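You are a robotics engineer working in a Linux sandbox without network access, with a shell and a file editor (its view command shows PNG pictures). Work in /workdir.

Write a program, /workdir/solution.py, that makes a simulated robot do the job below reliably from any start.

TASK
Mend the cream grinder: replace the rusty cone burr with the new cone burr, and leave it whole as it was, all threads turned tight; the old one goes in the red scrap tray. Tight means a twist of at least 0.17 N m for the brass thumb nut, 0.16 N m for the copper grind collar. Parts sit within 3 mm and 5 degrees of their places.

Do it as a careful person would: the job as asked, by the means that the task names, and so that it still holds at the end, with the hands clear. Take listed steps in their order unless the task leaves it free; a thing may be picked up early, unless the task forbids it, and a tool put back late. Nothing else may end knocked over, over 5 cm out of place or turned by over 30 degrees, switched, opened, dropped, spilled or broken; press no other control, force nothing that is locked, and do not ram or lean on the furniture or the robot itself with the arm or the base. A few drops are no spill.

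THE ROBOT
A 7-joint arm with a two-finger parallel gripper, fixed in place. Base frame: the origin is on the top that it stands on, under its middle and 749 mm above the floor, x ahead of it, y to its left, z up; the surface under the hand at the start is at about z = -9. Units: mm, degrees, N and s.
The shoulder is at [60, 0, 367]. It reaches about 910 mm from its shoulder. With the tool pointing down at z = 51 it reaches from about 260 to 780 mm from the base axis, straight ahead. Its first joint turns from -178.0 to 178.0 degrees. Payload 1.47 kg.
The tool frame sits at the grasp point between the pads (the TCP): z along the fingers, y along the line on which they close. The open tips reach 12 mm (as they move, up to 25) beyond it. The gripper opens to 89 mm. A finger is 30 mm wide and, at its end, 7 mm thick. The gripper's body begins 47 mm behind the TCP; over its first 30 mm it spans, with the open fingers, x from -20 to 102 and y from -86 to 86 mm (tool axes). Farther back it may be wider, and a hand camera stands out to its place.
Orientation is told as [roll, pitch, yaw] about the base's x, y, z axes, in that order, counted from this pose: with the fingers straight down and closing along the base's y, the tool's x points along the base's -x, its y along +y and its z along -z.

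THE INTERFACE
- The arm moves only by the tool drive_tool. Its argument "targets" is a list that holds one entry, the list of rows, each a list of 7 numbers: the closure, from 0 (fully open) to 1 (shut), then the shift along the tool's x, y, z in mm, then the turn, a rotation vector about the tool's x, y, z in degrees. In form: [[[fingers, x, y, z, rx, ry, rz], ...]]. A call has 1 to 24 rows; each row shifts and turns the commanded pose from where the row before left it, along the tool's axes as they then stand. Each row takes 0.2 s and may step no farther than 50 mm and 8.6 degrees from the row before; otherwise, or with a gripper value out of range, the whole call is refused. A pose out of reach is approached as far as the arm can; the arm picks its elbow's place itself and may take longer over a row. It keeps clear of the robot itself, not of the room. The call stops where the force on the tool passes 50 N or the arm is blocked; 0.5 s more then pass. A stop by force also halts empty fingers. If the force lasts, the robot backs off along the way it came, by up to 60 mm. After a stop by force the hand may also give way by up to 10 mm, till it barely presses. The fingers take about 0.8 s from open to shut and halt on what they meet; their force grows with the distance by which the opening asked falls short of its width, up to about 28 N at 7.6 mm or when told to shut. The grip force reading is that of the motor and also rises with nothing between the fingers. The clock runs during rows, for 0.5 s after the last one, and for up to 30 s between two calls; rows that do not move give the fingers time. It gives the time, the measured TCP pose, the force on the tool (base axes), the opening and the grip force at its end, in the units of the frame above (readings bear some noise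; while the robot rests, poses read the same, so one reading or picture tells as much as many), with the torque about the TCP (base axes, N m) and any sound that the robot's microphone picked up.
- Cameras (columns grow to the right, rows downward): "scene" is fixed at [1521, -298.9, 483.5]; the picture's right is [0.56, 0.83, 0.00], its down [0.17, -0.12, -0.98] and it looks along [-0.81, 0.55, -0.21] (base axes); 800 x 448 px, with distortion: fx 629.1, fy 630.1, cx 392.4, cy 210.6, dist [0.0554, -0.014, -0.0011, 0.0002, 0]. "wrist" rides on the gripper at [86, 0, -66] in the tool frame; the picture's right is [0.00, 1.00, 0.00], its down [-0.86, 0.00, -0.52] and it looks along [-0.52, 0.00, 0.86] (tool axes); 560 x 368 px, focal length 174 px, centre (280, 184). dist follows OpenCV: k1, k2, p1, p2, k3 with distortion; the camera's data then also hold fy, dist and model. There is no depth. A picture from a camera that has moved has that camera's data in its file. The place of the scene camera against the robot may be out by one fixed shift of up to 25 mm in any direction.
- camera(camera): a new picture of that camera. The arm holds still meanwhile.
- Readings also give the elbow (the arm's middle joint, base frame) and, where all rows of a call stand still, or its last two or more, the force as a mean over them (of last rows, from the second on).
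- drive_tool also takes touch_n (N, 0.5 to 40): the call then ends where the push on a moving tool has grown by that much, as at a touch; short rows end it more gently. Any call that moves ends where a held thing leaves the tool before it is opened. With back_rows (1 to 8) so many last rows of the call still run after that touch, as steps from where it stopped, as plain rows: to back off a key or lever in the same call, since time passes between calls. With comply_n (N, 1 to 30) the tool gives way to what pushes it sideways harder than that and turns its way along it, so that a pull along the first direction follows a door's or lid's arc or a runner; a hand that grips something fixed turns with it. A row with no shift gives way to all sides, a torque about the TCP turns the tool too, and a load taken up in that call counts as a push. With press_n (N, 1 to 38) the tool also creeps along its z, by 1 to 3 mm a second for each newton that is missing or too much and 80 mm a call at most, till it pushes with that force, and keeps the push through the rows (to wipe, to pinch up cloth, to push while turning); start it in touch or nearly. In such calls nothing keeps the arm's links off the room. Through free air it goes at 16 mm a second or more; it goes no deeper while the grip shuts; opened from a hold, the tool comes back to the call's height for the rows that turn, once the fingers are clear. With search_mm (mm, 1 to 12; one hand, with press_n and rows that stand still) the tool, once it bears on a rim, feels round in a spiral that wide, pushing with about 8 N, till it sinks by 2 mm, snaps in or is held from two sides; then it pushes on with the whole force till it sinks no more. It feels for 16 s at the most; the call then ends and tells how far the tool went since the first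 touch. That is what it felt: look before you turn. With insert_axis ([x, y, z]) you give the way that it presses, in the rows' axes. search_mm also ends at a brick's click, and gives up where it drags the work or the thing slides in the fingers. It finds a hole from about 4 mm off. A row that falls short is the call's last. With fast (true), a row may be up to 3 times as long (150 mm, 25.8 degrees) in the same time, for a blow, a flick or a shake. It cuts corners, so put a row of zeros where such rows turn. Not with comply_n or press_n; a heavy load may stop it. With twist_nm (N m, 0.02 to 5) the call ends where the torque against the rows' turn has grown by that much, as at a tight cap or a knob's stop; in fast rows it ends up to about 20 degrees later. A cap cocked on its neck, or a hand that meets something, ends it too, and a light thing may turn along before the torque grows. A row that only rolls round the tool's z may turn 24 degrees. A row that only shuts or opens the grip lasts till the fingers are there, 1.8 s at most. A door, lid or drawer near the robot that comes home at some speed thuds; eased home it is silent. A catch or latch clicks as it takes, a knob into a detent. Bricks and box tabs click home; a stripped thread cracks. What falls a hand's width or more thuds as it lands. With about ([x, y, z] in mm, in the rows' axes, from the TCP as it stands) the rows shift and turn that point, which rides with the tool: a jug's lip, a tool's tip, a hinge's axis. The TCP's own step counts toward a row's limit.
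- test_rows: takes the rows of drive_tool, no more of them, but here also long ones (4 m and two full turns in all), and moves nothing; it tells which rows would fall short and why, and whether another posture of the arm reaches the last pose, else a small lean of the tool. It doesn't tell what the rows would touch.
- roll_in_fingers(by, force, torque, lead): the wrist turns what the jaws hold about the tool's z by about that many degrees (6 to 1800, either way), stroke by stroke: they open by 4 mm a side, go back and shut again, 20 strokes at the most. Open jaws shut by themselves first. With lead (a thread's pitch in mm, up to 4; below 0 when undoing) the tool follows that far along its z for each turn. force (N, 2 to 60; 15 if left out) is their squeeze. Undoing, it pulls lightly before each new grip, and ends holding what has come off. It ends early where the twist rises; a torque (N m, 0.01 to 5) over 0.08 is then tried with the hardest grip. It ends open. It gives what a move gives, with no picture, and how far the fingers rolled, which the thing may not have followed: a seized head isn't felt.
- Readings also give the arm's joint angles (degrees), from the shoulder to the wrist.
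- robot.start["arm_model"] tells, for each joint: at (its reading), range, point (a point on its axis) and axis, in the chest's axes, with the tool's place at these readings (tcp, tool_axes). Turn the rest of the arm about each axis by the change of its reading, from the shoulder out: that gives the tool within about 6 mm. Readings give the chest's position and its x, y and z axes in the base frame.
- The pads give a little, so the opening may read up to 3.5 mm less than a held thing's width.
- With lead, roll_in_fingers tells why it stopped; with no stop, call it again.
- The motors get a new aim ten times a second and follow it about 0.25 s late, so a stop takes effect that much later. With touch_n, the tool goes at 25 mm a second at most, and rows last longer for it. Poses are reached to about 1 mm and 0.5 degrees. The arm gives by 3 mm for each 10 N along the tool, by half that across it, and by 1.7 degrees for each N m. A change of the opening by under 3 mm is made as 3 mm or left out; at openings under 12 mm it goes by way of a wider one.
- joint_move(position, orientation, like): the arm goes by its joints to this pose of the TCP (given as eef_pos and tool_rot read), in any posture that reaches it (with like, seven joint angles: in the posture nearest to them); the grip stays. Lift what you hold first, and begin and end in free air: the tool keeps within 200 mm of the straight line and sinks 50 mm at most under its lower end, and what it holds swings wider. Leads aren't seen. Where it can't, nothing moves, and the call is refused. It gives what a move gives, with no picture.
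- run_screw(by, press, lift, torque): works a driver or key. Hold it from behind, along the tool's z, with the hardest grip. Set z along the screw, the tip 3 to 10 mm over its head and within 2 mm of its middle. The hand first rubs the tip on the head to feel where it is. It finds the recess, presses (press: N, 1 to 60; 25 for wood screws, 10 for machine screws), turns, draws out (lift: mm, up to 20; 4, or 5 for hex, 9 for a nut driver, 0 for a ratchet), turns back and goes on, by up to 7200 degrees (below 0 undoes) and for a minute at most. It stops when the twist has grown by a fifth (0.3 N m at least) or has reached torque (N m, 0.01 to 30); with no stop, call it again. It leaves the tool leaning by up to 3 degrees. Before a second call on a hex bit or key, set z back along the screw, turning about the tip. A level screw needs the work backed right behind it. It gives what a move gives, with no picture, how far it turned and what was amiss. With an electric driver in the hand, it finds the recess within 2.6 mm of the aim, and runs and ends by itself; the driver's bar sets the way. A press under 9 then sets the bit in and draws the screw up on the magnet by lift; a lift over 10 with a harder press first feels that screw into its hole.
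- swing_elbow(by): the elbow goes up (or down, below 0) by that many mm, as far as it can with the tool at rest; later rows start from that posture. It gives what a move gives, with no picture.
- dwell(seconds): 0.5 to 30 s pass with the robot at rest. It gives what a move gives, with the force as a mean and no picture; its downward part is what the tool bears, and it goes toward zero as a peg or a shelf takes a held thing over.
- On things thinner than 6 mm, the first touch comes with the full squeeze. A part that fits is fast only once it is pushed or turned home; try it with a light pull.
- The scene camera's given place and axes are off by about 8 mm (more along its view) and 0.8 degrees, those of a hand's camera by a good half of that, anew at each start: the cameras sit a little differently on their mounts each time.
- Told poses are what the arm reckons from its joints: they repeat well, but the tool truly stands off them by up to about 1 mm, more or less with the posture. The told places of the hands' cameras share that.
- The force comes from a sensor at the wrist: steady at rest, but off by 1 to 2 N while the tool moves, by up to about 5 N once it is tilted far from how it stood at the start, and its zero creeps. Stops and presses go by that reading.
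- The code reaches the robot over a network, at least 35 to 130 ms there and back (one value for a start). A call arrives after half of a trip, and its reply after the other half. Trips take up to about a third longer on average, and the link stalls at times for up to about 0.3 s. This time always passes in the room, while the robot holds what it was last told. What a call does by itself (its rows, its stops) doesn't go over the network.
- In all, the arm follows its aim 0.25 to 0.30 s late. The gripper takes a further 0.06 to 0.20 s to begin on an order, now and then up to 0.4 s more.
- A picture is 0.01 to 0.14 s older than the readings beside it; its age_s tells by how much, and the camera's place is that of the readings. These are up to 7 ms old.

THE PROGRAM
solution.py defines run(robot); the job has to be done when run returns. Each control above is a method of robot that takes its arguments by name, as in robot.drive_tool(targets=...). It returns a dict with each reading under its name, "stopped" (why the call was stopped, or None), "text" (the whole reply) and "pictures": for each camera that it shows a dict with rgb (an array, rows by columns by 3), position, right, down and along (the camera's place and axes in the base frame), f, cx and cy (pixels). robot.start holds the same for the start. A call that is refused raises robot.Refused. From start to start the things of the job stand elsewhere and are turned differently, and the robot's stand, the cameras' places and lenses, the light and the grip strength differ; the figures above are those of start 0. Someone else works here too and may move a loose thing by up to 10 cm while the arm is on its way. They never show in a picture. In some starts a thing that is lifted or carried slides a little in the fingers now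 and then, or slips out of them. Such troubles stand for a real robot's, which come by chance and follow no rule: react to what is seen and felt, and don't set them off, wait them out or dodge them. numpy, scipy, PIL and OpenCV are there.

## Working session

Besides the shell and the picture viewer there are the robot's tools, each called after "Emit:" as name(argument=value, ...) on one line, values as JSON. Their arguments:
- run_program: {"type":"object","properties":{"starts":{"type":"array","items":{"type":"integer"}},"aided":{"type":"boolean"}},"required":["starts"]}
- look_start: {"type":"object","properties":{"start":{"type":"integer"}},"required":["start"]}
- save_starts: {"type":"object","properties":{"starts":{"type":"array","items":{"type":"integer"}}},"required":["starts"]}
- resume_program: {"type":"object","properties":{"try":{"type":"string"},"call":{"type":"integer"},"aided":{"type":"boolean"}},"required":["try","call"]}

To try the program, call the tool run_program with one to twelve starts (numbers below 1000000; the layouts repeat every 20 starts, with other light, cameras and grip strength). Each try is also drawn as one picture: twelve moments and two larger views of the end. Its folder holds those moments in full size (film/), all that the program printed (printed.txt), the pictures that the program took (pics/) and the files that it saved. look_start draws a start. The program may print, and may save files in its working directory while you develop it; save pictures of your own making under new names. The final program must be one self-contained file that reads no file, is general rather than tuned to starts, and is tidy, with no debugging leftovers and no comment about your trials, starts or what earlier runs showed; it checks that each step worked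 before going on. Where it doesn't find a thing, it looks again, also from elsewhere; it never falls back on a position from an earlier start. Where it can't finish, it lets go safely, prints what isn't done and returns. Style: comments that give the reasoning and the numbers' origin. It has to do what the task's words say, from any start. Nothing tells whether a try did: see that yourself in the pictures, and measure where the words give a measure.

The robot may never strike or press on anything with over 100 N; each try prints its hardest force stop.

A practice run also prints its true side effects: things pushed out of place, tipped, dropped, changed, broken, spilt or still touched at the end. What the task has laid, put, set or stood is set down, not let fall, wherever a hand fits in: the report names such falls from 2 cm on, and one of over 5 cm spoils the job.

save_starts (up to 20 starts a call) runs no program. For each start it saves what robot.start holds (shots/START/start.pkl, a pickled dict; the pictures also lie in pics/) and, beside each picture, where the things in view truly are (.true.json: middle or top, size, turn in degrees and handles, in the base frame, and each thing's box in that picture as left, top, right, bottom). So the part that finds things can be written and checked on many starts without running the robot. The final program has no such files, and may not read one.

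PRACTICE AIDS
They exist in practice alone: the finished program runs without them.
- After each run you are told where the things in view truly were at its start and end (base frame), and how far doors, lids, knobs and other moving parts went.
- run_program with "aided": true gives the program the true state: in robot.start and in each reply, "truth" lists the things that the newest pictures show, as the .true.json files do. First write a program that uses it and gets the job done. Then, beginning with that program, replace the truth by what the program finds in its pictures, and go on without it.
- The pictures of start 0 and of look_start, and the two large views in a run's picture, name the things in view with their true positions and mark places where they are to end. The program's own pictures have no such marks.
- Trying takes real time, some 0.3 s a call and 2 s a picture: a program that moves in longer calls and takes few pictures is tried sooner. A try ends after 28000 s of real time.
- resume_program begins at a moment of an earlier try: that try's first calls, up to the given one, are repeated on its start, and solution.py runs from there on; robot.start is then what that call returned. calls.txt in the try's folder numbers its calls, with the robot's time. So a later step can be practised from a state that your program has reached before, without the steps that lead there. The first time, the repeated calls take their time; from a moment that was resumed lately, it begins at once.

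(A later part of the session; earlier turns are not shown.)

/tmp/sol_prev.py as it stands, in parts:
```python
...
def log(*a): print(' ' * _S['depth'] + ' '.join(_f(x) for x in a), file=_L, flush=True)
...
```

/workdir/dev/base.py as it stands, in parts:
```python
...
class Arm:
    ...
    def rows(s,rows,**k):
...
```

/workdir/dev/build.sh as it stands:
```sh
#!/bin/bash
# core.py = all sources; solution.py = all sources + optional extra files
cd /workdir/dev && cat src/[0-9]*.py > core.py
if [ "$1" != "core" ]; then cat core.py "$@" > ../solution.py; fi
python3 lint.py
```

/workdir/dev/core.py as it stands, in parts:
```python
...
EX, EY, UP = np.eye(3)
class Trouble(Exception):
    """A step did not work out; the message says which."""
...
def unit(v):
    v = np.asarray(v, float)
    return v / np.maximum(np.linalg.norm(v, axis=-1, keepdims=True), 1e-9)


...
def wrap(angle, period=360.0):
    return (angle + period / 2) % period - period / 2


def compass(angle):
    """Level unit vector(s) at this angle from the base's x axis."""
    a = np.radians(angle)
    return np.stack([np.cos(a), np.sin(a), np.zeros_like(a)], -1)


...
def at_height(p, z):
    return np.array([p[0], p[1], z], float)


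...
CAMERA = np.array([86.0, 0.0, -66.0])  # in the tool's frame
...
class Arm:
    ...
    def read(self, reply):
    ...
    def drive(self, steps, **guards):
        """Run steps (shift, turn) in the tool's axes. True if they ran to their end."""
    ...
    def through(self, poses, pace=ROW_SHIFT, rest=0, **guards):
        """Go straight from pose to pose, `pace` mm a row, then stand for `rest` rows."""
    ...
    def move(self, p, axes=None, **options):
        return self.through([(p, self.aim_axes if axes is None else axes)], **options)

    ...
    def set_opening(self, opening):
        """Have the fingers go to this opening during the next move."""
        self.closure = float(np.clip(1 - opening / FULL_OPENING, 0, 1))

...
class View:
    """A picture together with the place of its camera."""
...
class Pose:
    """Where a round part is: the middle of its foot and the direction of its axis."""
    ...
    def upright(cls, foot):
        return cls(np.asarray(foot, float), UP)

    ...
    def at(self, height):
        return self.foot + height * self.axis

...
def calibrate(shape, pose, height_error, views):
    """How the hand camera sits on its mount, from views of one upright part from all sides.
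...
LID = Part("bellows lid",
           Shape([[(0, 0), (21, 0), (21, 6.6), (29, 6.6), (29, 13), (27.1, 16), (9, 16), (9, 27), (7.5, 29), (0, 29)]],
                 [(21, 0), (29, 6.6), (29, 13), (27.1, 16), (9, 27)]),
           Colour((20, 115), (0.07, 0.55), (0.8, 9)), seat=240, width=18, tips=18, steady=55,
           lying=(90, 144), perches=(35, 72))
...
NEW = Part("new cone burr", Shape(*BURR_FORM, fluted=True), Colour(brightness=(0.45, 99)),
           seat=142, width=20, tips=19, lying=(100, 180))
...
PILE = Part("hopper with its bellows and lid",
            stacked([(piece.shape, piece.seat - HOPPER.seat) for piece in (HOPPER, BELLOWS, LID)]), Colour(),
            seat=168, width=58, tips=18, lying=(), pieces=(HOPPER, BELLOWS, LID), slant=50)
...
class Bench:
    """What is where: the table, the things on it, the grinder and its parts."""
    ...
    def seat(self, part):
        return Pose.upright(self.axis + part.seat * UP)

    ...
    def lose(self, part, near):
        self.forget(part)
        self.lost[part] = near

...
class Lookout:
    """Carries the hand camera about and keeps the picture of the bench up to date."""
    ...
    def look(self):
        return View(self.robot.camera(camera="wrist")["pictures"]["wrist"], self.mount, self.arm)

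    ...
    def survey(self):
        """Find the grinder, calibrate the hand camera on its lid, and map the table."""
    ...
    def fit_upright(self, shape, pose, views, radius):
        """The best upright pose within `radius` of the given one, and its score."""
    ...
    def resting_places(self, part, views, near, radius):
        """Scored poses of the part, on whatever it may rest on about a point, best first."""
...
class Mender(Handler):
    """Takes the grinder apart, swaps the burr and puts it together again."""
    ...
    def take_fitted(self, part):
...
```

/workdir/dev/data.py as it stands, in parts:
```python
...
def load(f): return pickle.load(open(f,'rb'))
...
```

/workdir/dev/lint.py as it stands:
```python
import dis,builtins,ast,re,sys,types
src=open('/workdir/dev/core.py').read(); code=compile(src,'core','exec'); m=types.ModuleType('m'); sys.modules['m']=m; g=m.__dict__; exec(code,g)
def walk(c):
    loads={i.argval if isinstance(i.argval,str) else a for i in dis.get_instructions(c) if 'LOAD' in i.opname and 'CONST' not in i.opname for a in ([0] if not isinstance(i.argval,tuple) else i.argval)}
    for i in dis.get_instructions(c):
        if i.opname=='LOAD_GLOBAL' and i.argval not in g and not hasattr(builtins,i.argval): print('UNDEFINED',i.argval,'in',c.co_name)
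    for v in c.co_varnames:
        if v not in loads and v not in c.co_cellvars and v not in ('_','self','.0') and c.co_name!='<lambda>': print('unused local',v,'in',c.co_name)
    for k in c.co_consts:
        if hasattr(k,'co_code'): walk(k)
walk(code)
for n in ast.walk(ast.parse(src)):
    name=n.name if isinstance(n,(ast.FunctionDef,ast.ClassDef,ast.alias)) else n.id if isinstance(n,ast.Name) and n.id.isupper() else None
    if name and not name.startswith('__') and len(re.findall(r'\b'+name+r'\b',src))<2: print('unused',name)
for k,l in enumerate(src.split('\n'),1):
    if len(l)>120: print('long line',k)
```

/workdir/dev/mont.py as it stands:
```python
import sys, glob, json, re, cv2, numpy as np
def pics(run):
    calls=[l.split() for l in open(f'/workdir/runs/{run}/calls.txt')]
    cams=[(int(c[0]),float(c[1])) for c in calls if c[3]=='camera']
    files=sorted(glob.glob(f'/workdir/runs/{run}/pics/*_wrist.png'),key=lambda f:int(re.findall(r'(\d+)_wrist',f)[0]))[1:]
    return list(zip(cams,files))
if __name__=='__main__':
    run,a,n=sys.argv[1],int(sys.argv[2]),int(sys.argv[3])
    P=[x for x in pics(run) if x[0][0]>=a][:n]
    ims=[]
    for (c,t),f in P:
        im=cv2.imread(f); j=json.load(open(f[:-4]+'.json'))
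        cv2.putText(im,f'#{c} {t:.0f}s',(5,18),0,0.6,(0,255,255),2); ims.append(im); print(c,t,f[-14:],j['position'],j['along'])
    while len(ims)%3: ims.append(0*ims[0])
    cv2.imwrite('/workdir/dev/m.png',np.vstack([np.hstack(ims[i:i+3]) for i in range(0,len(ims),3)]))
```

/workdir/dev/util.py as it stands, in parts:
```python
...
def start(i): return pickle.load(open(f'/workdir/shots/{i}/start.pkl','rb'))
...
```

View /workdir/dev/m.png

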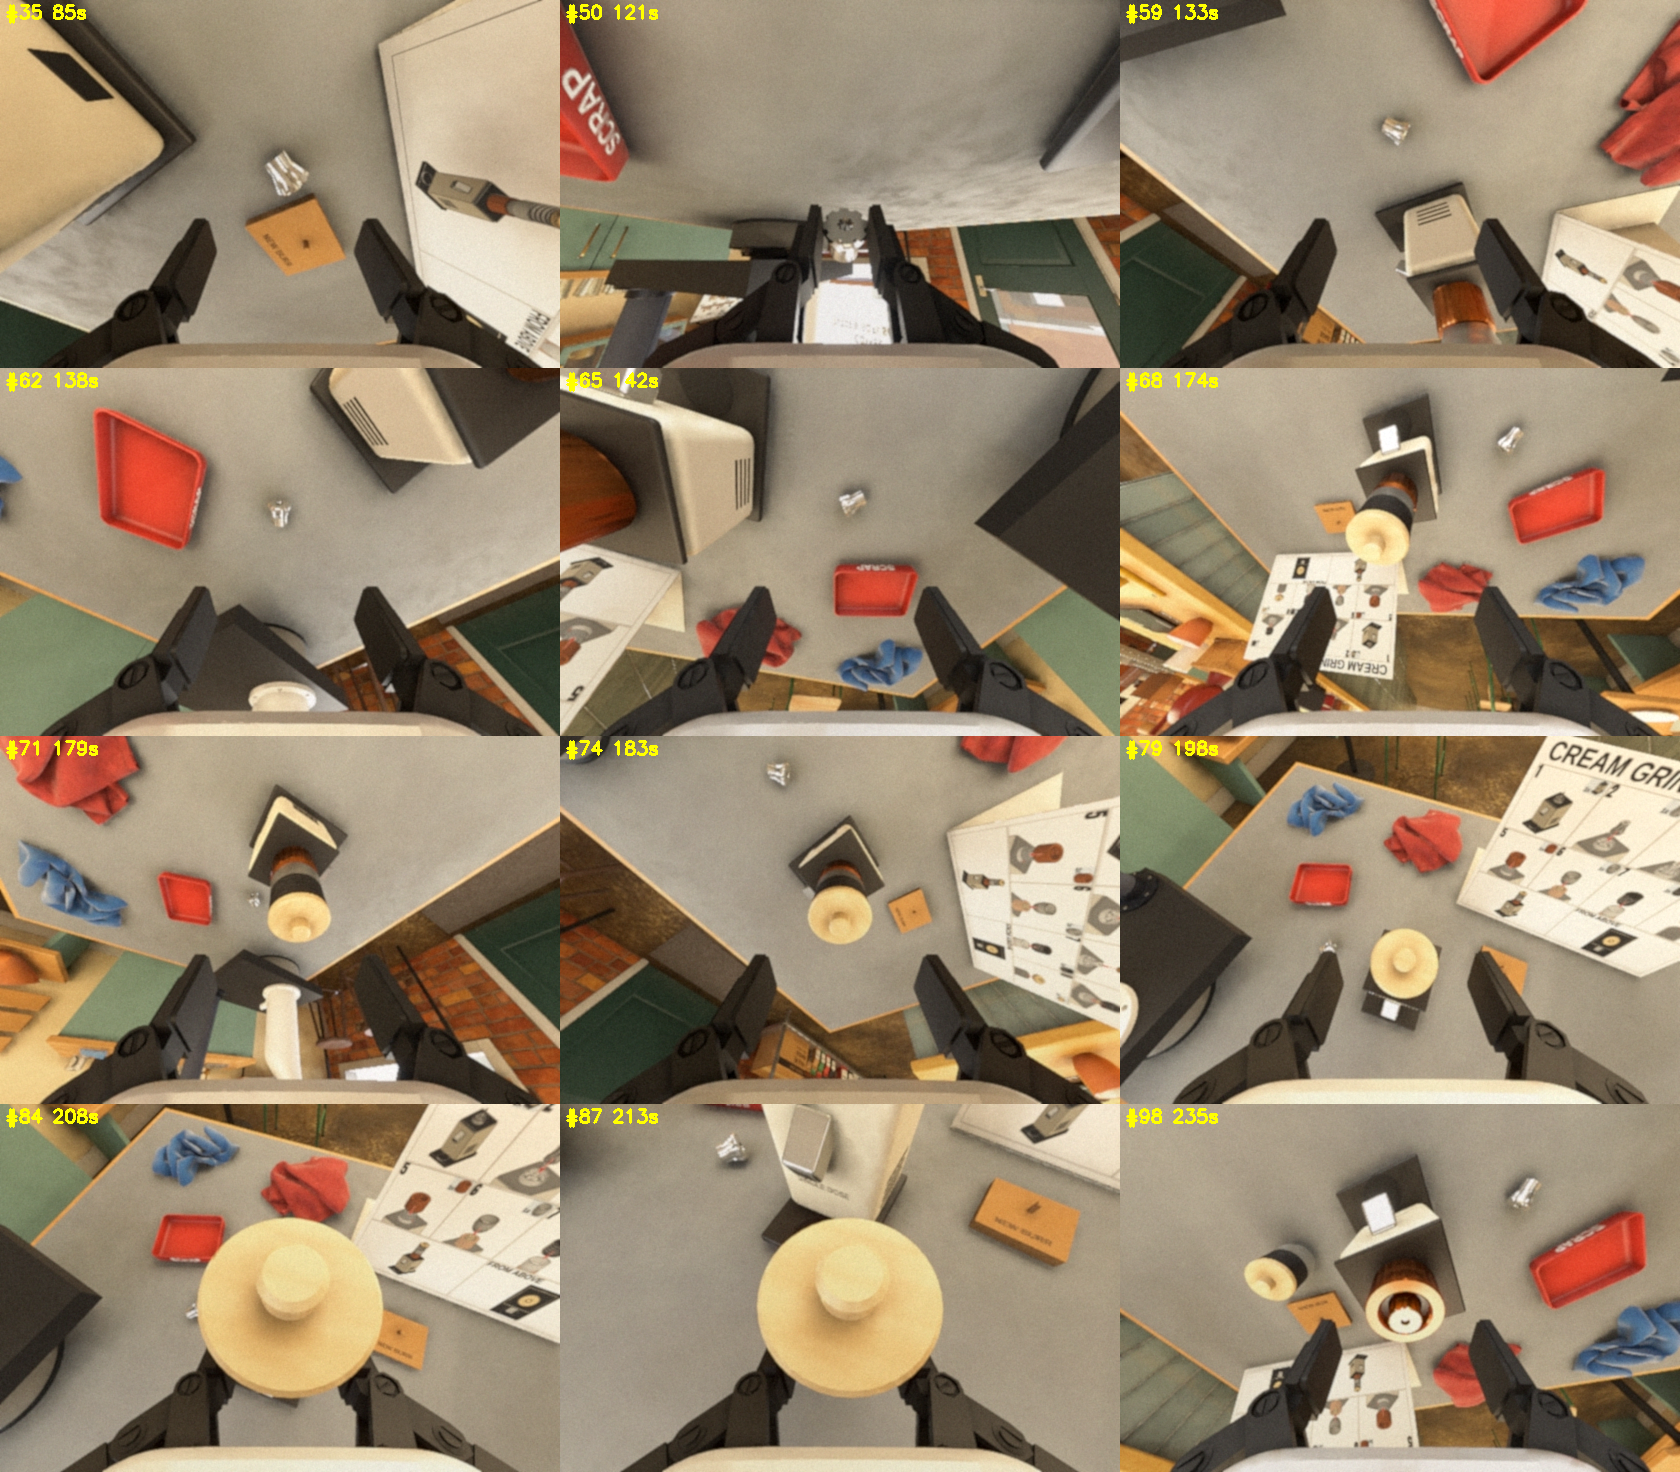

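```bash
cd /workdir/dev; python3 - <<'E'
import glob,re,pickle,numpy as np
V=lambda s:np.array([float(x) for x in re.split('[ ,]+',s.strip())])
n0=n1=0; rows=[]
for f in sorted(glob.glob('../runs/0[2-7]*/log.txt')):
    L=open(f).read().split('\n'); d=f[:-7]; tightened=False
    for i,l in enumerate(L):
        if '>tighten collar' in l: tightened=True
        if '>insert pile' in l or '>insert hopper' in l:
            seg=[]
            for m in L[i:i+70]:
                seg.append(m)
                if 'pic' in m and m.rstrip().endswith('fit') or '!!' in m: break
            t=[k for k,m in enumerate(seg) if 'touch_n=3' in m]
            if t:
                if tightened: n1+=1
                else: n0+=1
            th=[k for k,m in enumerate(seg) if 'thud' in m]
            if th: print(f.split('/')[2],l.strip(),'tight' if tightened else '', 'IN' if t and th[0]>=t[0] else 'carry',seg[th[0]].strip()[:40], seg[th[0]].split('F [')[1][:90])
            elif t and 'pile' in l:
              try:
                m=seg[t[0]]; h=float(re.findall(r'H\((.*?) ',m)[0]); c,s=np.cos(np.radians(h)),np.sin(np.radians(h))
                n=int(re.findall(r'pic (\d+)',seg[-1])[0]); T=pickle.load(open(glob.glob(d+f'p{n:03d}_*')[0],'rb'))['truth']
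                off=np.mean([T[k]['centre'] for k in ('dosing hopper','bellows')],0)-T['copper grind collar']['centre']
                ax=V(re.findall(r'\[(.*?)\]',[m for m in seg if '=sight_grinder' in m][0])[0])
                R=lambda v:(c*v[0]+s*v[1],(c*v[1]-s*v[0]))
                if np.abs(off[:2]).max()<4 and int(f.split('/')[2][:3])>44: rows.append([*R(off),*R(ax-T['copper grind collar']['centre'])])
              except Exception: pass
print('untouched',n0,'retightened',n1); A=np.array(rows); print(len(A),A.mean(0).round(2),A.std(0).round(2))
E
```

```text
038_start5 >insert pile  carry #45 t80 2r d[15.2 -18.5 18.1] rz0 | [301 1.2 -1.0 1.1] T0.09 o63.2  heard: thud true[309.0, 106.0, 17.0] tilt1  
042_start11 >insert pile  carry #45 t78 2r d[17.1 13.8 20.4] rz0 | [525. -0.7 -0.2 1.1] T-0.08 o64.4  heard: thud true[466.0, 367.0, 26.0] tilt88  
042_start3 >insert pile  carry #46 t80 2r d[-14.1 20.5 -16.8] rz0 | [33 0.3 0.0 0.0] T0.03 o65.3  heard: thud true[298.0, 336.0, 16.0] tilt0  
047_start0 >insert pile  carry #45 t77 2r d[1.5 -29.9 1.8] rz0 | [328.7 -1.0 0.4 0.2] T-0.08 o64.1  heard: thud true[348.0, 196.0, 19.0] tilt49  
047_start12 >insert pile  carry #45 t78 2r d[1.4 -29.9 1.7] rz0 | [531.4 0.0 0.2 -0.3] T0.06 o63.2  heard: thud true[530.0, 213.0, 20.0] tilt0  
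047_start4 >insert pile  carry #45 t76 2r d[2.6 -29.7 3.2] rz0 | [501.8 1.5 -0.8 -0.6] T0.16 o64.4  heard: thud, thud true[631.0, 95.0, 21.0] tilt62  
048_start17 >insert pile  carry #45 t79 2r d[5.7 -28.7 6.7] rz0 | [444.5 -1.0 0.2 -0.5] T-0.11 o65.1  heard: thud true[471.0, -324.0, 15.0] tilt0  
048_start5 >insert pile  IN #89 t166 4r d[0.0 0.0 0.0] rz0 | [412.9  11.3 1.4 -1.1] T-0.03 o83.6  heard: thud, thud, thud   
070_start74 >insert pile tight IN #385 t778 4r d[0.0 0.0 0.0] rz0 | [443.9 0.2 0.2 -0.2] T-0.02 o81.9  heard: thud, thud, thud, thud   
untouched 97 retightened 99
91 [-0.01 -0.32 -0.03 -0.12] [0.59 0.49 0.51 0.48]
```

```bash
cd /workdir/dev; n=$(grep -n '#89 ' ../runs/048_start5/log.txt | head -1 | cut -d: -f1); sed -n "$((n-14)),$((n+4))p" ../runs/048_start5/log.txt | cut -c1-200; python3 - <<'E'
import glob,pickle,re
L=open('../runs/048_start5/log.txt').read()
n=int(re.findall(r'#91 pic (\d+)',L)[0])
for k in (n-1,n,n+1):
    P=pickle.load(open(glob.glob(f'../runs/048_start5/p{k:03d}_*')[0],'rb'))
    print([(k[:9],v['centre'],v['yaw'],v['tilt']) for k,v in P['truth'].items() if any(w in k for w in ('hopper','bellows','collar','cream'))])
E
```

```text
   #80 t150 4r d[-3.9 1.0 3.1] rz0 touch_n=5 | [443.2 59.6 25.7] H(111.7 l46.6,18.4) F [0.9 -1.0 1.2] T0.05 o81.6    
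    #81 t152 4r d[0.0 0.0 0.0] rz0 | [443.1 59.6 25.8] H(111.7 l46.6,18.4) F [0.9 -1.1 1.3] T0.06 o57.2    
   =shut_on P([-11.9 0.0 35.4] t129.9@0) None 27.50
 #82 t153 3r d[19.4 0.0 -16.3] rz0 | [443.0 59.1 51.5] H(111.7 l46.6,18.4) F [1.2 -1.1 -0.3] T0.07 o57.2  true[436.0, 77.0, 42.0] tilt0  
 >insert pile
  >offer pile
   #84 t157 15r d[196.2 144.1 -53.5] rz0 | [546.4 192.4 235.6] H(111.8 l46.6,18.5) F [1.3 -1.2 -0.3] T0.07 o57.2  true[539.0, 211.0, 226.0] tilt0  q[-4, 28, 8, 103, 45, 73, -130]
   #85 pic 19 offer
   =sight_held P([-11.9 0.0 35.4] t129.9@0) -0.00 27.80
    =fit_upright -> (P([399.9 208.6 136.2] t0.0@0), 0.55) 
   =sight_grinder True [400.2 208.5 -5.8] 257.08
   #86 t159 7r d[32.0 -130.0 38.2] rz0 | [406.1 190.7 236.2] H(111.7 l46.5,18.4) F [1.1 -1.2 -0.4] T0.06 o57.2  true[399.0, 209.0, 227.0] tilt0  
  #87 t161 4r d[-15.2 0.0 12.8] rz0 touch_n=4.00 | [406.7 190.7 216.1] H(111.8 l46.6,18.5) F [1.1 -1.1 -0.2] T0.06 o57.2  true[399.0, 209.0, 207.0] tilt0  
  #88 t165 20r d[-24.0 0.5 19.5] rz0 touch_n=3.00 | [407.2 191.0 194.0] H(111.8 l46.6,18.5) F [1.1 -1.3 1.0] T0.07 o57.2 row 16: touch true[400.0, 209.0, 185.0] tilt0  
 #89 t166 4r d[0.0 0.0 0.0] rz0 | [412.9 189.6 194.7] H(111.2 l46.6,17.3) F [11.3 1.4 -1.1] T-0.03 o83.6  heard: thud, thud, thud   
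 #90 t168 7r d[83.7 0.0 -70.2] rz0 | [406.4 190.4 302.6] H(111.5 l46.6,18.2) F [1.2 -1.3 1.0] T0.06 o81.6    
 #91 pic 20 fit
  =fit_upright -> (P([405.6 205.8 136.2] t0.0@0), 0.07) 
 =sight_grinder False [400.2 208.5 -5.8] 257.08
[('cream gri', [382.0, 213.0, 85.0], -103.0, 0), ('dosing ho', [539.0, 211.0, 226.0], -105.0, 0), ('bellows', [540.0, 211.0, 262.0], -105.0, 0), ('bellows l', [541.0, 211.0, 290.0], -105.0, 0), ('copper gr', [400.0, 209.0, 154.0], -103.0, 0)]
[('cream gri', [421.0, 209.0, 85.0], -106.0, 0), ('dosing ho', [439.0, 204.0, 185.0], 10.0, 0), ('bellows', [170.0, 130.0, 15.0], -123.0, 0), ('bellows l', [-684.0, 1756.0, -728.0], 21.0, 11), ('copper gr', [439.0, 204.0, 154.0], -103.0, 0)]
[('cream gri', [421.0, 209.0, 85.0], -106.0, 0), ('dosing ho', [439.0, 204.0, 185.0], 10.0, 0), ('bellows', [170.0, 130.0, 15.0], -123.0, 0), ('bellows l', [-684.0, 1756.0, -728.0], 21.0, 11), ('copper gr', [439.0, 204.0, 154.0], -103.0, 0)]
```

```bash
cd /workdir/dev; python3 - <<'E'
import pickle
G={}
for i,s in enumerate(range(5000,5012)):
    st=pickle.load(open(f'../shots/{s}/start.pkl','rb')); G[tuple(round(v,1) for v in st['eef_pos'])]='ABC'[i%3]
print(G)
open('x_groups.py','w').write(f'\n_G = {G!r}\n'+'''def _group(robot):
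    return _G[min(_G, key=lambda k: np.linalg.norm(np.array(k) - robot.start['eef_pos']))]
''')
E
cat > x_seat.py <<'E'

def _state():
    T = _S['truth']
    return [(*T[k]['centre'], T[k]['yaw']) for k in ('dosing hopper', 'bellows', 'bellows lid', 'copper grind collar')]
def _mend(self):
    g = _group(self.robot); arm = self.arm; rng = np.random.default_rng(1)
    self.find_panels = lambda: None
    self.survey()
    self.take_fitted(PILE)
    home, axes = arm.aim.copy(), arm.aim_axes
    ahead = unit(at_height(axes[:, 2], 0))
    def lid(): return self.fit_upright(LID.shape, self.bench.seat(LID), [self.look()], 4)[0].foot
    lid0 = lid(); last = np.array(_state()); events = []
    def check(i, phase):
        nonlocal last
        now = np.array(_state()); d = now - last; last = now
        if abs(wrap(d[:, 3])).max() > 2.5 or abs(d[3, :2]).max() > 1.5 or arm.thud or 'force' in arm.stopped and 'asked' not in arm.stopped:
            print(g, i, phase, 'thud' if arm.thud else '', d.astype(int).tolist(), arm.stopped[:40])
        if arm.thud or abs(now[2, 2] - now[0, 2] - 64) > 4: raise Trouble('over')
    i = 0
    try:
        for i in range(90 if g != 'C' else 130):
            off = 1.3 * compass(rng.uniform(0, 360)) * (g != 'A')
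            arm.through([(home + 6 * UP, axes)], pace=6); check(i, 'lift')
            arm.through([(home + off + 5 * UP, axes), (home + off - 0.8 * UP, axes)], pace=2); check(i, 'lower')
            if g != 'C':
                arm.set_opening(68); arm.drive([np.zeros(6)] * 2); check(i, 'open')
                arm.set_opening(0); arm.drive([np.zeros(6)] * 1); check(i, 'shut')
                if i % 4 == 3:
                    drift = (lid() - lid0 - off * 0.77) @ ahead; log('drift', drift)
                    if g == 'A':
                        arm.move(arm.aim - np.clip(drift, -1, 1) * ahead + 1.0 * UP)
                        arm.set_opening(68); arm.drive([np.zeros(6)] * 2); check(i, 'open2')
                        arm.move(home); arm.set_opening(0); arm.drive([np.zeros(6)] * 1); check(i, 'shut2')
            if abs(last[0, 2] - last[3, 2] - 30.5) > 2: log('height', last[0, 2] - last[3, 2])
    except Trouble as e:
        print(g, 'ended', i, e)
    print(g, 'cycles', i + 1)
    return []
Mender.mend = _mend
E
./build.sh trace.py x_groups.py x_seat.py
```

```text
{(347.5, 250.3, 480.9): 'A', (408.1, 94.7, 449.0): 'B', (197.5, 390.9, 408.3): 'C', (-32.5, 458.7, 461.5): 'A', (434.7, -159.5, 422.0): 'B', (419.6, -78.9, 418.4): 'C', (162.4, 413.6, 465.1): 'A', (383.3, 83.4, 423.8): 'B', (431.0, 24.2, 402.0): 'C', (392.2, -9.6, 436.8): 'A', (424.4, 245.9, 401.8): 'B', (448.4, 253.9, 393.8): 'C'}
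unused numpy
```

Emit:
run_program(starts=[5000,5001,5002,5003,5004,5005,5006,5007,5008,5009,5010,5011], aided=true)

```text
start 5000: the program ran to its end; ended at 649 s after 496 calls; force stops 0; side effects: burr hopper is still touched; picture: runs/082_start5000/film.png
truly, at the start (base frame, mm): cream grinder middle [425.0, 297.0, 84.0], turned 13.0 degrees; new cone burr middle [512.0, 444.0, 6.0], turned -77.0 degrees; dosing hopper middle [421.0, 316.0, 184.0], turned 13.0 degrees; bellows middle [421.0, 316.0, 220.0], turned 13.0 degrees; bellows lid middle [421.0, 316.0, 248.0], turned 13.0 degrees; copper grind collar middle [421.0, 316.0, 153.0], turned 13.0 degrees; red scrap tray top [134.0, 395.0, -3.0], turned 29.0 degrees
truly, at the end (base frame, mm): cream grinder middle [425.0, 297.0, 84.0], turned 13.0 degrees; new cone burr middle [512.0, 444.0, 6.0], turned -77.0 degrees; dosing hopper middle [421.0, 316.0, 184.0], turned 19.0 degrees; bellows middle [421.0, 317.0, 220.0], turned 17.0 degrees; bellows lid middle [422.0, 316.0, 248.0], turned 17.0 degrees; copper grind collar middle [421.0, 316.0, 153.0], turned 13.0 degrees; red scrap tray top [134.0, 395.0, -3.0], turned 29.0 degrees; spare part card middle [604.0, 428.0, 5.0], turned 7.0 degrees; red scrap tray middle [134.0, 395.0, 6.0], turned 29.0 degrees; grinder leaflet middle [650.0, 648.0, 126.0], turned 6.0 degrees; red t-shirt middle [298.0, 665.0, 15.0], its own corners (two of the hem, then the upper outer ends) [[329.0, 619.0, -4.0], [292.0, 668.0, -5.0], [354.0, 707.0, -6.0], [192.0, 604.0, -5.0]], the middle of its top edge [256.0, 705.0, -5.0], 22% lying open
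A cycles 90
The grinder is mended.

start 5001: the program ran to its end; ended at 561 s after 408 calls; force stops 0; side effects: burr hopper is still touched; picture: runs/082_start5001/film.png
truly, at the start (base frame, mm): cream grinder middle [428.0, 367.0, 82.0], turned 14.0 degrees; new cone burr middle [686.0, 389.0, 3.0], turned -103.0 degrees; dosing hopper middle [423.0, 386.0, 182.0], turned 14.0 degrees; bellows middle [423.0, 386.0, 217.0], turned 14.0 degrees; bellows lid middle [423.0, 386.0, 246.0], turned 14.0 degrees; copper grind collar middle [423.0, 386.0, 151.0], turned 14.0 degrees; red scrap tray top [189.0, 397.0, -5.0], turned 32.0 degrees
truly, at the end (base frame, mm): cream grinder middle [427.0, 368.0, 82.0], turned 14.0 degrees; new cone burr middle [686.0, 389.0, 3.0], turned -103.0 degrees; dosing hopper middle [422.0, 387.0, 182.0], turned 7.0 degrees; bellows middle [422.0, 386.0, 217.0], turned 7.0 degrees; bellows lid middle [422.0, 385.0, 246.0], turned 7.0 degrees; copper grind collar middle [423.0, 386.0, 151.0], turned 15.0 degrees; red scrap tray top [189.0, 397.0, -5.0], turned 32.0 degrees; spare part card middle [604.0, 425.0, 3.0], turned -22.0 degrees; red scrap tray middle [189.0, 397.0, 4.0], turned 32.0 degrees; red t-shirt middle [352.0, 680.0, 13.0], its own corners (two of the hem, then the upper outer ends) [[379.0, 631.0, -6.0], [346.0, 683.0, -7.0], [411.0, 717.0, -8.0], [240.0, 628.0, -7.0]], the middle of its top edge [313.0, 723.0, -7.0], 22% lying open; grinder leaflet middle [688.0, 653.0, 124.0], turned 14.0 degrees
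B 72 lift  [[-1, 3, 1, -1], [-1, 5, 1, 0], [-2, 5, 1, 0], [-1, 3, 1, 0]] 
B 72 open  [[1, -3, -1, -1], [2, -4, -1, 0], [2, -5, -1, 0], [1, -3, -1, 0]] 
B 73 open  [[1, -2, -1, -1], [1, -3, -1, 0], [2, -4, -1, 0], [1, -2, -1, 0]] 
B 75 lower  [[0, 1, -2, 1], [2, -2, -1, 0], [4, -3, -2, 0], [-1, 2, 1, 0]] 
B 75 open  [[1, -2, 0, -1], [1, -3, -1, 0], [1, -3, 0, 0], [1, -2, -1, 0]] 
B cycles 90
The grinder is mended.

start 5002: the program ran to its end; ended at 376 s after 286 calls; force stops 0; side effects: burr hopper is still touched; picture: runs/082_start5002/film.png
truly, at the start (base frame, mm): cream grinder middle [248.0, 335.0, 85.0], turned -82.0 degrees; new cone burr middle [201.0, 119.0, 21.0], turned -34.0 degrees; dosing hopper middle [267.0, 338.0, 185.0], turned -82.0 degrees; bellows middle [267.0, 338.0, 220.0], turned -82.0 degrees; bellows lid middle [267.0, 338.0, 249.0], turned -82.0 degrees; copper grind collar middle [267.0, 338.0, 154.0], turned -82.0 degrees; red scrap tray top [426.0, 604.0, -2.0], turned -100.0 degrees
truly, at the end (base frame, mm): cream grinder middle [249.0, 335.0, 85.0], turned -82.0 degrees; new cone burr middle [201.0, 119.0, 21.0], turned -34.0 degrees; dosing hopper middle [267.0, 339.0, 185.0], turned -75.0 degrees; bellows middle [267.0, 339.0, 220.0], turned -75.0 degrees; bellows lid middle [267.0, 339.0, 249.0], turned -75.0 degrees; copper grind collar middle [267.0, 338.0, 154.0], turned -82.0 degrees; red scrap tray top [426.0, 604.0, -2.0], turned -100.0 degrees; spare part card middle [217.0, 147.0, 6.0], turned -119.0 degrees; red t-shirt middle [570.0, 224.0, 16.0], its own corners (two of the hem, then the upper outer ends) [[515.0, 232.0, -3.0], [577.0, 227.0, -5.0], [563.0, 155.0, -5.0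], [596.0, 344.0, -5.0]], the middle of its top edge [627.0, 229.0, -4.0], 22% lying open; red scrap tray middle [426.0, 604.0, 6.0], turned -100.0 degrees; grinder leaflet middle [342.0, -51.0, 126.0], turned -109.0 degrees
C cycles 130
The grinder is mended.

start 5003: the program ran to its end; ended at 656 s after 496 calls; force stops 0; side effects: burr hopper is still touched; picture: runs/082_start5003/film.png
truly, at the start (base frame, mm): cream grinder middle [392.0, 446.0, 89.0], turned 22.0 degrees; new cone burr middle [562.0, 369.0, 25.0], turned 63.0 degrees; dosing hopper middle [385.0, 464.0, 189.0], turned 22.0 degrees; bellows middle [385.0, 464.0, 225.0], turned 22.0 degrees; bellows lid middle [385.0, 464.0, 253.0], turned 22.0 degrees; copper grind collar middle [385.0, 464.0, 158.0], turned 22.0 degrees; red scrap tray top [158.0, 438.0, 2.0], turned 13.0 degrees
truly, at the end (base frame, mm): cream grinder middle [392.0, 446.0, 89.0], turned 22.0 degrees; new cone burr middle [562.0, 369.0, 25.0], turned 63.0 degrees; dosing hopper middle [385.0, 465.0, 189.0], turned 19.0 degrees; bellows lid middle [384.0, 463.0, 253.0], turned 20.0 degrees; copper grind collar middle [385.0, 464.0, 158.0], turned 22.0 degrees; red scrap tray top [158.0, 438.0, 2.0], turned 13.0 degrees; spare part card middle [611.0, 374.0, 10.0], turned -6.0 degrees; red t-shirt middle [344.0, 668.0, 20.0], its own corners (two of the hem, then the upper outer ends) [[369.0, 618.0, 1.0], [338.0, 672.0, 0.0], [404.0, 703.0, -1.0], [230.0, 620.0, 0.0]], the middle of its top edge [307.0, 712.0, 0.0], 22% lying open; red scrap tray middle [158.0, 438.0, 11.0], turned 13.0 degrees; grinder leaflet middle [709.0, 583.0, 131.0], turned 5.0 degrees
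A cycles 90
The grinder is mended.

start 5004: the program ran to its end; ended at 578 s after 408 calls; force stops 0; side effects: burr hopper is still touched; picture: runs/082_start5004/film.png
truly, at the start (base frame, mm): cream grinder middle [483.0, 195.0, 86.0], turned -38.0 degrees; new cone burr middle [710.0, 272.0, 22.0], turned -136.0 degrees; dosing hopper middle [495.0, 210.0, 186.0], turned -38.0 degrees; bellows middle [495.0, 210.0, 221.0], turned -38.0 degrees; bellows lid middle [495.0, 210.0, 250.0], turned -38.0 degrees; copper grind collar middle [495.0, 210.0, 155.0], turned -38.0 degrees; red scrap tray top [271.0, 275.0, -1.0], turned -10.0 degrees
truly, at the end (base frame, mm): cream grinder middle [483.0, 195.0, 86.0], turned -38.0 degrees; new cone burr middle [710.0, 272.0, 22.0], turned -136.0 degrees; dosing hopper middle [495.0, 211.0, 186.0], turned -39.0 degrees; bellows lid middle [493.0, 211.0, 250.0], turned -39.0 degrees; copper grind collar middle [495.0, 210.0, 155.0], turned -38.0 degrees; red scrap tray top [271.0, 275.0, -1.0], turned -10.0 degrees; spare part card middle [711.0, 233.0, 7.0], turned -8.0 degrees; red scrap tray middle [271.0, 275.0, 8.0], turned -10.0 degrees; red t-shirt middle [506.0, 544.0, 17.0], its own corners (two of the hem, then the upper outer ends) [[522.0, 492.0, -2.0], [500.0, 549.0, -3.0], [571.0, 569.0, -4.0], [386.0, 516.0, -3.0]], the middle of its top edge [477.0, 594.0, -3.0], 22% lying open; grinder leaflet middle [841.0, 445.0, 128.0], turned -16.0 degrees
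B cycles 90
The grinder is mended.

start 5005: the program ran to its end; ended at 367 s after 286 calls; force stops 0; side effects: burr hopper is still touched; picture: runs/082_start5005/film.png
truly, at the start (base frame, mm): cream grinder middle [382.0, 213.0, 85.0], turned -103.0 degrees; new cone burr middle [249.0, 64.0, 21.0], turned 178.0 degrees; dosing hopper middle [400.0, 209.0, 185.0], turned -103.0 degrees; bellows middle [400.0, 209.0, 221.0], turned -103.0 degrees; bellows lid middle [400.0, 209.0, 249.0], turned -103.0 degrees; copper grind collar middle [400.0, 209.0, 154.0], turned -103.0 degrees; red scrap tray top [650.0, 99.0, -2.0], turned 154.0 degrees; red t-shirt middle [500.0, -209.0, 16.0], its own corners (two of the hem, then the upper outer ends) [[471.0, -162.0, -3.0], [507.0, -212.0, -4.0], [443.0, -249.0, -5.0], [609.0, -151.0, -4.0]], the middle of its top edge [541.0, -250.0, -4.0], 22% lying open; grinder leaflet middle [184.0, -215.0, 127.0], turned -174.0 degrees
truly, at the end (base frame, mm): cream grinder middle [382.0, 210.0, 86.0], turned -103.0 degrees; new cone burr middle [249.0, 64.0, 21.0], turned 178.0 degrees; dosing hopper middle [401.0, 204.0, 186.0], turned -102.0 degrees; bellows middle [402.0, 203.0, 221.0], turned -102.0 degrees; bellows lid middle [402.0, 202.0, 250.0], turned -102.0 degrees; copper grind collar middle [401.0, 205.0, 155.0], turned -103.0 degrees; red scrap tray top [650.0, 99.0, -2.0], turned 154.0 degrees; spare part card middle [211.0, 55.0, 6.0], turned -156.0 degrees; red scrap tray middle [650.0, 99.0, 7.0], turned 154.0 degrees; red t-shirt middle [500.0, -209.0, 16.0], its own corners (two of the hem, then the upper outer ends) [[471.0, -162.0, -3.0], [507.0, -212.0, -4.0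], [443.0, -249.0, -5.0], [609.0, -151.0, -4.0]], the middle of its top edge [541.0, -250.0, -4.0], 22% lying open
[0, -3, 0, -1], [0, -2, 1, 0], [-1, -2, 1, 0]] 
C 110 lower  [[0, 2, -1, 1], [0, 2, 0, 1], [0, 2, -1, 0], [1, 2, -1, 0]] 
C 111 lift  [[-1, -3, 1, -1], [0, -2, 1, -1], [0, -3, 1, 0], [-1, -2, 1, 0]] 
C 111 lower  [[1, 3, -1, 1], [0, 2, -1, 1], [1, 3, -1, 0], [1, 2, -1, 0]] 
C 112 lift  [[-1, -3, 1, -1], [0, -2, 1, -1], [-1, -3, 1, 0], [-1, -2, 1, 0]] 
C 112 lower  [[1, 3, -1, 1], [0, 2, -1, 1], [0, 3, -1, 0], [1, 2, -1, 0]] 
C 113 lift  [[-1, -3, 1, -1], [0, -3, 1, -1], [0, -3, 1, 0], [-1, -3, 1, 0]] 
C 113 lower  [[1, 1, 0, 1], [0, 1, -1, 1], [0, 1, 0, 0], [0, 2, 0, 0]] 
C 114 lift  [[0, -1, 0, -1], [0, -1, 1, -1], [0, -1, 0, 0], [0, -2, 0, 0]] 
C 114 lower  [[0, 1, 0, 1], [0, 1, -1, 1], [0, 1, 0, 0], [1, 2, 0, 0]] 
C 115 lift  [[0, -1, 0, -1], [0, -1, 1, -1], [0, -1, 0, 0], [-1, -2, 0, 0]] 
C 115 lower  [[0, 3, -1, 1], [1, 3, -1, 1], [1, 2, -1, 0], [1, 3, -1, 0]] 
C 116 lift  [[0, -3, 1, -1], [-1, -3, 1, -1], [-1, -2, 1, 0], [-1, -3, 1, 0]] 
C 116 lower  [[0, 2, 0, 1], [0, 2, -1, 1], [0, 2, 0, 0], [1, 3, 0, 0]] 
C 117 lift  [[0, -2, 0, -1], [0, -2, 1, 0], [0, -3, 0, 0], [-1, -3, 0, 0]] 
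C 117 lower  [[0, 2, 0, 1], [0, 2, -1, 0], [0, 3, 0, 0], [1, 2, 0, 0]] 
C 118 lift  [[0, -2, 0, -1], [0, -2, 1, -1], [0, -2, 0, 0], [-1, -2, 0, 0]] 
C 119 lower  [[0, 1, 0, 1], [0, 1, -1, 1], [0, 2, 0, 0], [1, 2, 0, 0]] 
C 120 lift  [[0, -2, 0, -1], [0, -1, 1, -1], [0, -2, 0, 0], [-1, -2, 0, 0]] 
C 121 lower  [[0, 1, 0, 1], [0, 1, -1, 1], [1, 1, 0, 0], [1, 2, 0, 0]] 
C 122 lift  [[0, -2, 0, -1], [0, -2, 1, 0], [-1, -1, 0, 0], [-1, -2, 0, 0]] 
C 123 lower  [[0, 3, 0, 1], [0, 3, -1, 1], [1, 2, 0, 0], [1, 2, 0, 0]] 
C 124 lift  [[0, -3, 0, -1], [0, -3, 1, -1], [-1, -3, 0, 0], [-1, -3, 1, 0]] 
C 124 lower  [[0, 2, 0, 1], [0, 2, -1, 1], [0, 2, 0, 0], [1, 2, -1, 0]] 
C 125 lower  [[0, 3, 0, 1], [0, 3, -1, 1], [1, 2, 0, 0], [1, 2, 0, 0]] 
C 126 lift  [[-1, -4, 1, -1], [0, -4, 1, -1], [-1, -4, 1, -1], [-1, -3, 1, 0]] 
C 126 lower  [[1, 4, -1, 1], [1, 4, -1, 1], [1, 4, -1, 1], [1, 3, -1, 0]] 
C 127 lift  [[0, -4, 1, -1], [-1, -4, 1, 0], [-1, -3, 1, 0], [-1, -3, 1, 0]] 
C 127 lower  [[0, 4, -1, 1], [1, 4, -1, 0], [1, 3, -1, 0], [1, 3, -2, 0]] 
C 128 lift  [[0, -4, 1, -1], [-1, -4, 1, 0], [-1, -3, 1, 0], [-1, -3, 2, 0]] 
C 128 lower  [[0, 3, -1, 1], [1, 3, -1, 0], [1, 3, -1, 0], [1, 3, -1, 0]] 
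C 129 lift  [[0, -3, 1, -1], [-1, -3, 1, -1], [-1, -4, 1, -1], [-1, -3, 1, 0]] 
C 129 lower  [[0, 3, -1, 1], [1, 3, -1, 1], [1, 3, -1, 1], [1, 2, -1, 0]] 
C cycles 130
The grinder is mended.

start 5006: the program ran to its end; ended at 644 s after 496 calls; force stops 0; side effects: burr hopper is still touched; picture: runs/082_start5006/film.png
truly, at the start (base frame, mm): cream grinder middle [219.0, 420.0, 83.0], turned -144.0 degrees; new cone burr middle [231.0, 113.0, 19.0], turned 130.0 degrees; dosing hopper middle [231.0, 404.0, 183.0], turned -144.0 degrees; bellows middle [231.0, 404.0, 219.0], turned -144.0 degrees; bellows lid middle [231.0, 404.0, 247.0], turned -144.0 degrees; copper grind collar middle [231.0, 404.0, 153.0], turned -144.0 degrees; red scrap tray top [439.0, 524.0, -4.0], turned -128.0 degrees
truly, at the end (base frame, mm): cream grinder middle [219.0, 420.0, 83.0], turned -144.0 degrees; new cone burr middle [231.0, 113.0, 19.0], turned 130.0 degrees; dosing hopper middle [231.0, 404.0, 183.0], turned -136.0 degrees; bellows middle [232.0, 405.0, 219.0], turned -137.0 degrees; bellows lid middle [233.0, 405.0, 247.0], turned -137.0 degrees; copper grind collar middle [231.0, 404.0, 153.0], turned -144.0 degrees; red scrap tray top [439.0, 524.0, -4.0], turned -128.0 degrees; red scrap tray middle [439.0, 524.0, 5.0], turned -128.0 degrees; spare part card middle [267.0, 133.0, 4.0], turned -115.0 degrees
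A cycles 90
The grinder is mended.

start 5007: the program ran to its end; ended at 626 s after 414 calls; force stops 0; side effects: burr hopper is still touched; picture: runs/082_start5007/film.png
truly, at the start (base frame, mm): cream grinder middle [561.0, 200.0, 88.0], turned -42.0 degrees; new cone burr middle [802.0, 180.0, 24.0], turned -147.0 degrees; dosing hopper middle [574.0, 214.0, 188.0], turned -42.0 degrees; bellows middle [574.0, 214.0, 224.0], turned -42.0 degrees; bellows lid middle [574.0, 214.0, 252.0], turned -42.0 degrees; copper grind collar middle [574.0, 214.0, 158.0], turned -42.0 degrees; red scrap tray top [340.0, 355.0, 1.0], turned 1.0 degrees
truly, at the end (base frame, mm): cream grinder middle [562.0, 200.0, 88.0], turned -42.0 degrees; new cone burr middle [802.0, 180.0, 24.0], turned -147.0 degrees; dosing hopper middle [574.0, 215.0, 188.0], turned -43.0 degrees; bellows middle [573.0, 215.0, 224.0], turned -44.0 degrees; bellows lid middle [574.0, 215.0, 252.0], turned -46.0 degrees; copper grind collar middle [574.0, 214.0, 158.0], turned -42.0 degrees; red scrap tray top [340.0, 355.0, 1.0], turned 1.0 degrees; spare part card middle [767.0, 219.0, 9.0], turned -12.0 degrees; red scrap tray middle [340.0, 355.0, 10.0], turned 1.0 degrees; grinder leaflet middle [887.0, 377.0, 130.0], turned -9.0 degrees; red t-shirt middle [589.0, 551.0, 19.0], its own corners (two of the hem, then the upper outer ends) [[601.0, 497.0, 0.0], [584.0, 557.0, -1.0], [657.0, 569.0, -2.0], [467.0, 534.0, -1.0]], the middle of its top edge [565.0, 603.0, -1.0], 22% lying open
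B 7 lower  [[0, 0, -1, 1], [0, 1, 0, -2], [0, 1, -1, -4], [0, 0, 0, 0]] 
B cycles 90
The grinder is mended.

start 5008: the program ran to its end; ended at 369 s after 286 calls; force stops 0; side effects: burr hopper is still touched; picture: runs/082_start5008/film.png
truly, at the start (base frame, mm): cream grinder middle [584.0, -44.0, 86.0], turned -45.0 degrees; new cone burr middle [806.0, -161.0, 15.0], turned -106.0 degrees; dosing hopper middle [597.0, -31.0, 186.0], turned -45.0 degrees; bellows middle [597.0, -31.0, 222.0], turned -45.0 degrees; bellows lid middle [597.0, -31.0, 250.0], turned -45.0 degrees; copper grind collar middle [597.0, -31.0, 155.0], turned -45.0 degrees; red scrap tray top [433.0, 145.0, -1.0], turned -35.0 degrees; red scrap tray middle [433.0, 145.0, 8.0], turned -35.0 degrees
truly, at the end (base frame, mm): cream grinder middle [583.0, -44.0, 86.0], turned -45.0 degrees; new cone burr middle [806.0, -161.0, 15.0], turned -106.0 degrees; dosing hopper middle [596.0, -34.0, 188.0], turned -47.0 degrees; bellows middle [595.0, -37.0, 224.0], turned -47.0 degrees; bellows lid middle [594.0, -40.0, 252.0], turned -47.0 degrees; copper grind collar middle [597.0, -31.0, 155.0], turned -45.0 degrees; red scrap tray top [433.0, 145.0, -1.0], turned -35.0 degrees; spare part card middle [769.0, -104.0, 7.0], turned -43.0 degrees; red scrap tray middle [433.0, 145.0, 8.0], turned -35.0 degrees; red t-shirt middle [765.0, 240.0, 17.0], its own corners (two of the hem, then the upper outer ends) [[752.0, 186.0, -2.0], [763.0, 247.0, -3.0], [834.0, 227.0, -4.0], [648.0, 277.0, -3.0]], the middle of its top edge [766.0, 297.0, -3.0], 22% lying open; grinder leaflet middle [1003.0, -33.0, 128.0], turned -26.0 degrees
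C cycles 130
The grinder is mended.

start 5009: the program ran to its end; ended at 640 s after 496 calls; force stops 0; side effects: burr hopper is still touched; picture: runs/082_start5009/film.png
truly, at the start (base frame, mm): cream grinder middle [512.0, 208.0, 88.0], turned -25.0 degrees; new cone burr middle [736.0, 237.0, 24.0], turned 73.0 degrees; dosing hopper middle [521.0, 225.0, 188.0], turned -25.0 degrees; bellows middle [521.0, 225.0, 224.0], turned -25.0 degrees; bellows lid middle [521.0, 225.0, 252.0], turned -25.0 degrees; copper grind collar middle [521.0, 225.0, 157.0], turned -25.0 degrees; red scrap tray top [328.0, 311.0, 1.0], turned -2.0 degrees
truly, at the end (base frame, mm): cream grinder middle [512.0, 208.0, 88.0], turned -25.0 degrees; new cone burr middle [736.0, 237.0, 24.0], turned 73.0 degrees; dosing hopper middle [520.0, 225.0, 188.0], turned -19.0 degrees; bellows middle [521.0, 225.0, 224.0], turned -20.0 degrees; bellows lid middle [522.0, 225.0, 252.0], turned -20.0 degrees; copper grind collar middle [521.0, 225.0, 157.0], turned -25.0 degrees; red scrap tray top [328.0, 311.0, 1.0], turned -2.0 degrees; red scrap tray middle [328.0, 311.0, 10.0], turned -2.0 degrees; spare part card middle [781.0, 239.0, 9.0], turned -46.0 degrees; red t-shirt middle [595.0, 556.0, 19.0], its own corners (two of the hem, then the upper outer ends) [[606.0, 502.0, 0.0], [590.0, 562.0, -1.0], [662.0, 574.0, -2.0], [473.0, 540.0, -1.0]], the middle of its top edge [571.0, 609.0, -1.0], 22% lying open
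A cycles 90
The grinder is mended.

start 5010: the program ran to its end; ended at 604 s after 408 calls; force stops 0; side effects: burr hopper is still touched; picture: runs/082_start5010/film.png
truly, at the start (base frame, mm): cream grinder middle [465.0, 227.0, 84.0], turned -38.0 degrees; new cone burr middle [741.0, 162.0, 5.0], turned 13.0 degrees; dosing hopper middle [477.0, 242.0, 184.0], turned -38.0 degrees; bellows middle [477.0, 242.0, 219.0], turned -38.0 degrees; bellows lid middle [477.0, 242.0, 248.0], turned -38.0 degrees; copper grind collar middle [477.0, 242.0, 153.0], turned -38.0 degrees; red scrap tray top [278.0, 260.0, -3.0], turned -23.0 degrees; red scrap tray middle [278.0, 260.0, 6.0], turned -23.0 degrees
truly, at the end (base frame, mm): cream grinder middle [465.0, 227.0, 84.0], turned -38.0 degrees; new cone burr middle [741.0, 162.0, 5.0], turned 13.0 degrees; dosing hopper middle [477.0, 243.0, 184.0], turned -36.0 degrees; bellows middle [478.0, 243.0, 219.0], turned -36.0 degrees; bellows lid middle [479.0, 243.0, 248.0], turned -36.0 degrees; copper grind collar middle [477.0, 242.0, 153.0], turned -37.0 degrees; red scrap tray top [278.0, 260.0, -3.0], turned -23.0 degrees; red scrap tray middle [278.0, 260.0, 6.0], turned -23.0 degrees; spare part card middle [721.0, 239.0, 5.0], turned -7.0 degrees; red t-shirt middle [505.0, 529.0, 15.0], its own corners (two of the hem, then the upper outer ends) [[522.0, 477.0, -4.0], [500.0, 534.0, -5.0], [571.0, 554.0, -6.0], [386.0, 500.0, -5.0]], the middle of its top edge [476.0, 579.0, -5.0], 22% lying open
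B cycles 90
The grinder is mended.

start 5011: the program ran to its end; ended at 372 s after 286 calls; force stops 0; side effects: burr hopper is still touched; picture: runs/082_start5011/film.png
truly, at the start (base frame, mm): cream grinder middle [379.0, 299.0, 82.0], turned -3.0 degrees; new cone burr middle [693.0, 353.0, 3.0], turned -13.0 degrees; dosing hopper middle [380.0, 318.0, 182.0], turned -3.0 degrees; bellows middle [380.0, 318.0, 217.0], turned -3.0 degrees; bellows lid middle [380.0, 318.0, 246.0], turned -3.0 degrees; copper grind collar middle [380.0, 318.0, 151.0], turned -3.0 degrees; spare part card middle [638.0, 282.0, 3.0], turned -6.0 degrees
truly, at the end (base frame, mm): cream grinder middle [379.0, 298.0, 82.0], turned -3.0 degrees; new cone burr middle [693.0, 353.0, 3.0], turned -13.0 degrees; dosing hopper middle [381.0, 315.0, 184.0], turned 1.0 degrees; bellows lid middle [385.0, 310.0, 247.0], turned 1.0 degrees; copper grind collar middle [380.0, 317.0, 151.0], turned -3.0 degrees; red scrap tray top [153.0, 356.0, -5.0], turned -35.0 degrees; spare part card middle [638.0, 282.0, 3.0], turned -6.0 degrees; red scrap tray middle [153.0, 356.0, 3.0], turned -35.0 degrees; red t-shirt middle [411.0, 586.0, 13.0], its own corners (two of the hem, then the upper outer ends) [[429.0, 534.0, -6.0], [405.0, 591.0, -8.0], [475.0, 612.0, -8.0], [292.0, 554.0, -8.0]], the middle of its top edge [380.0, 635.0, -7.0], 22% lying open; grinder leaflet middle [763.0, 494.0, 123.0], turned -2.0 degrees
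C cycles 130
The grinder is mended.
```

```bash
cd /workdir/dev; ./build.sh; cat > replay.py <<'E'
import json,cv2,numpy as np,types
from core import *
from mont import pics
def load(run):
    out={}
    for (c,t),f in pics(run):
        out[c]=f
    return out
def view(f,mount=np.zeros(6),opening=89):
    j=json.load(open(f[:-4]+'.json')); j['rgb']=cv2.imread(f)[...,::-1].copy()
    told=np.column_stack([j[k] for k in ('right','down','along')]); cam=np.column_stack([[0,1,0],[-0.856,0,-0.517],[-0.517,0,0.856]])
    R=told@cam.T; arm=types.SimpleNamespace(axes=R,p=np.array(j['position'])-R@CAMERA,opening=opening)
    return View(j,mount,arm)
def job(run,lidfoot):
    F=load(run); cs=sorted(F); V=[view(F[c]) for c in cs[:7]]
    mount,lid=calibrate(LID.shape,Pose.upright(np.array(lidfoot,float)),0.05,V)
    j=Lookout.__new__(Lookout); j.mount=mount; j.bench=Bench(V,lid.foot-LID.seat*UP); j.held=None
    return j,F
E
python3 - <<'E'
from replay import *
j,F=job('081_start200',(421,316,234.5)); b=j.bench; print(b.axis,b.yaw,b.panels.keys(),j.mount.round(1))
show=lambda r:[print('  ',round(s,2),p.at(15).round(0),round(p.tilt)) for s,p in r[:5]]
near=np.array([256,274,b.z]); b.lose(NEW,near)
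r=j.resting_places(NEW,[view(F[c],j.mount) for c in (59,62,65)],near,150); show(r)
m=r[0][1].at(15); print('examine',m)
show(j.resting_places(NEW,[view(F[c],j.mount) for c in (68,71,74)],m,24))
E
```

```text
unused numpy
[421.52494177 315.77200731  -5.49985955] 12.499999999999998 dict_keys(['tray', 'card', 'leaflet']) [-3.4  0.8  4.8 -0.1 -0.3  0.1]
   0.47 [251. 273.   7.] 96
   0.41 [251. 274.   7.] 97
   0.4 [250. 274.   7.] 95
   0.39 [407. 324. 154.] 29
   0.3 [246. 276.   7.] 92
examine [250.8259458  272.92111814   7.41164312]
   0.43 [250. 272.   7.] 88
   0.42 [250. 272.   7.] 87
   0.42 [250. 272.   7.] 87
   0.27 [250. 268.  10.] 105
   0.24 [249. 268.   9.] 105
```

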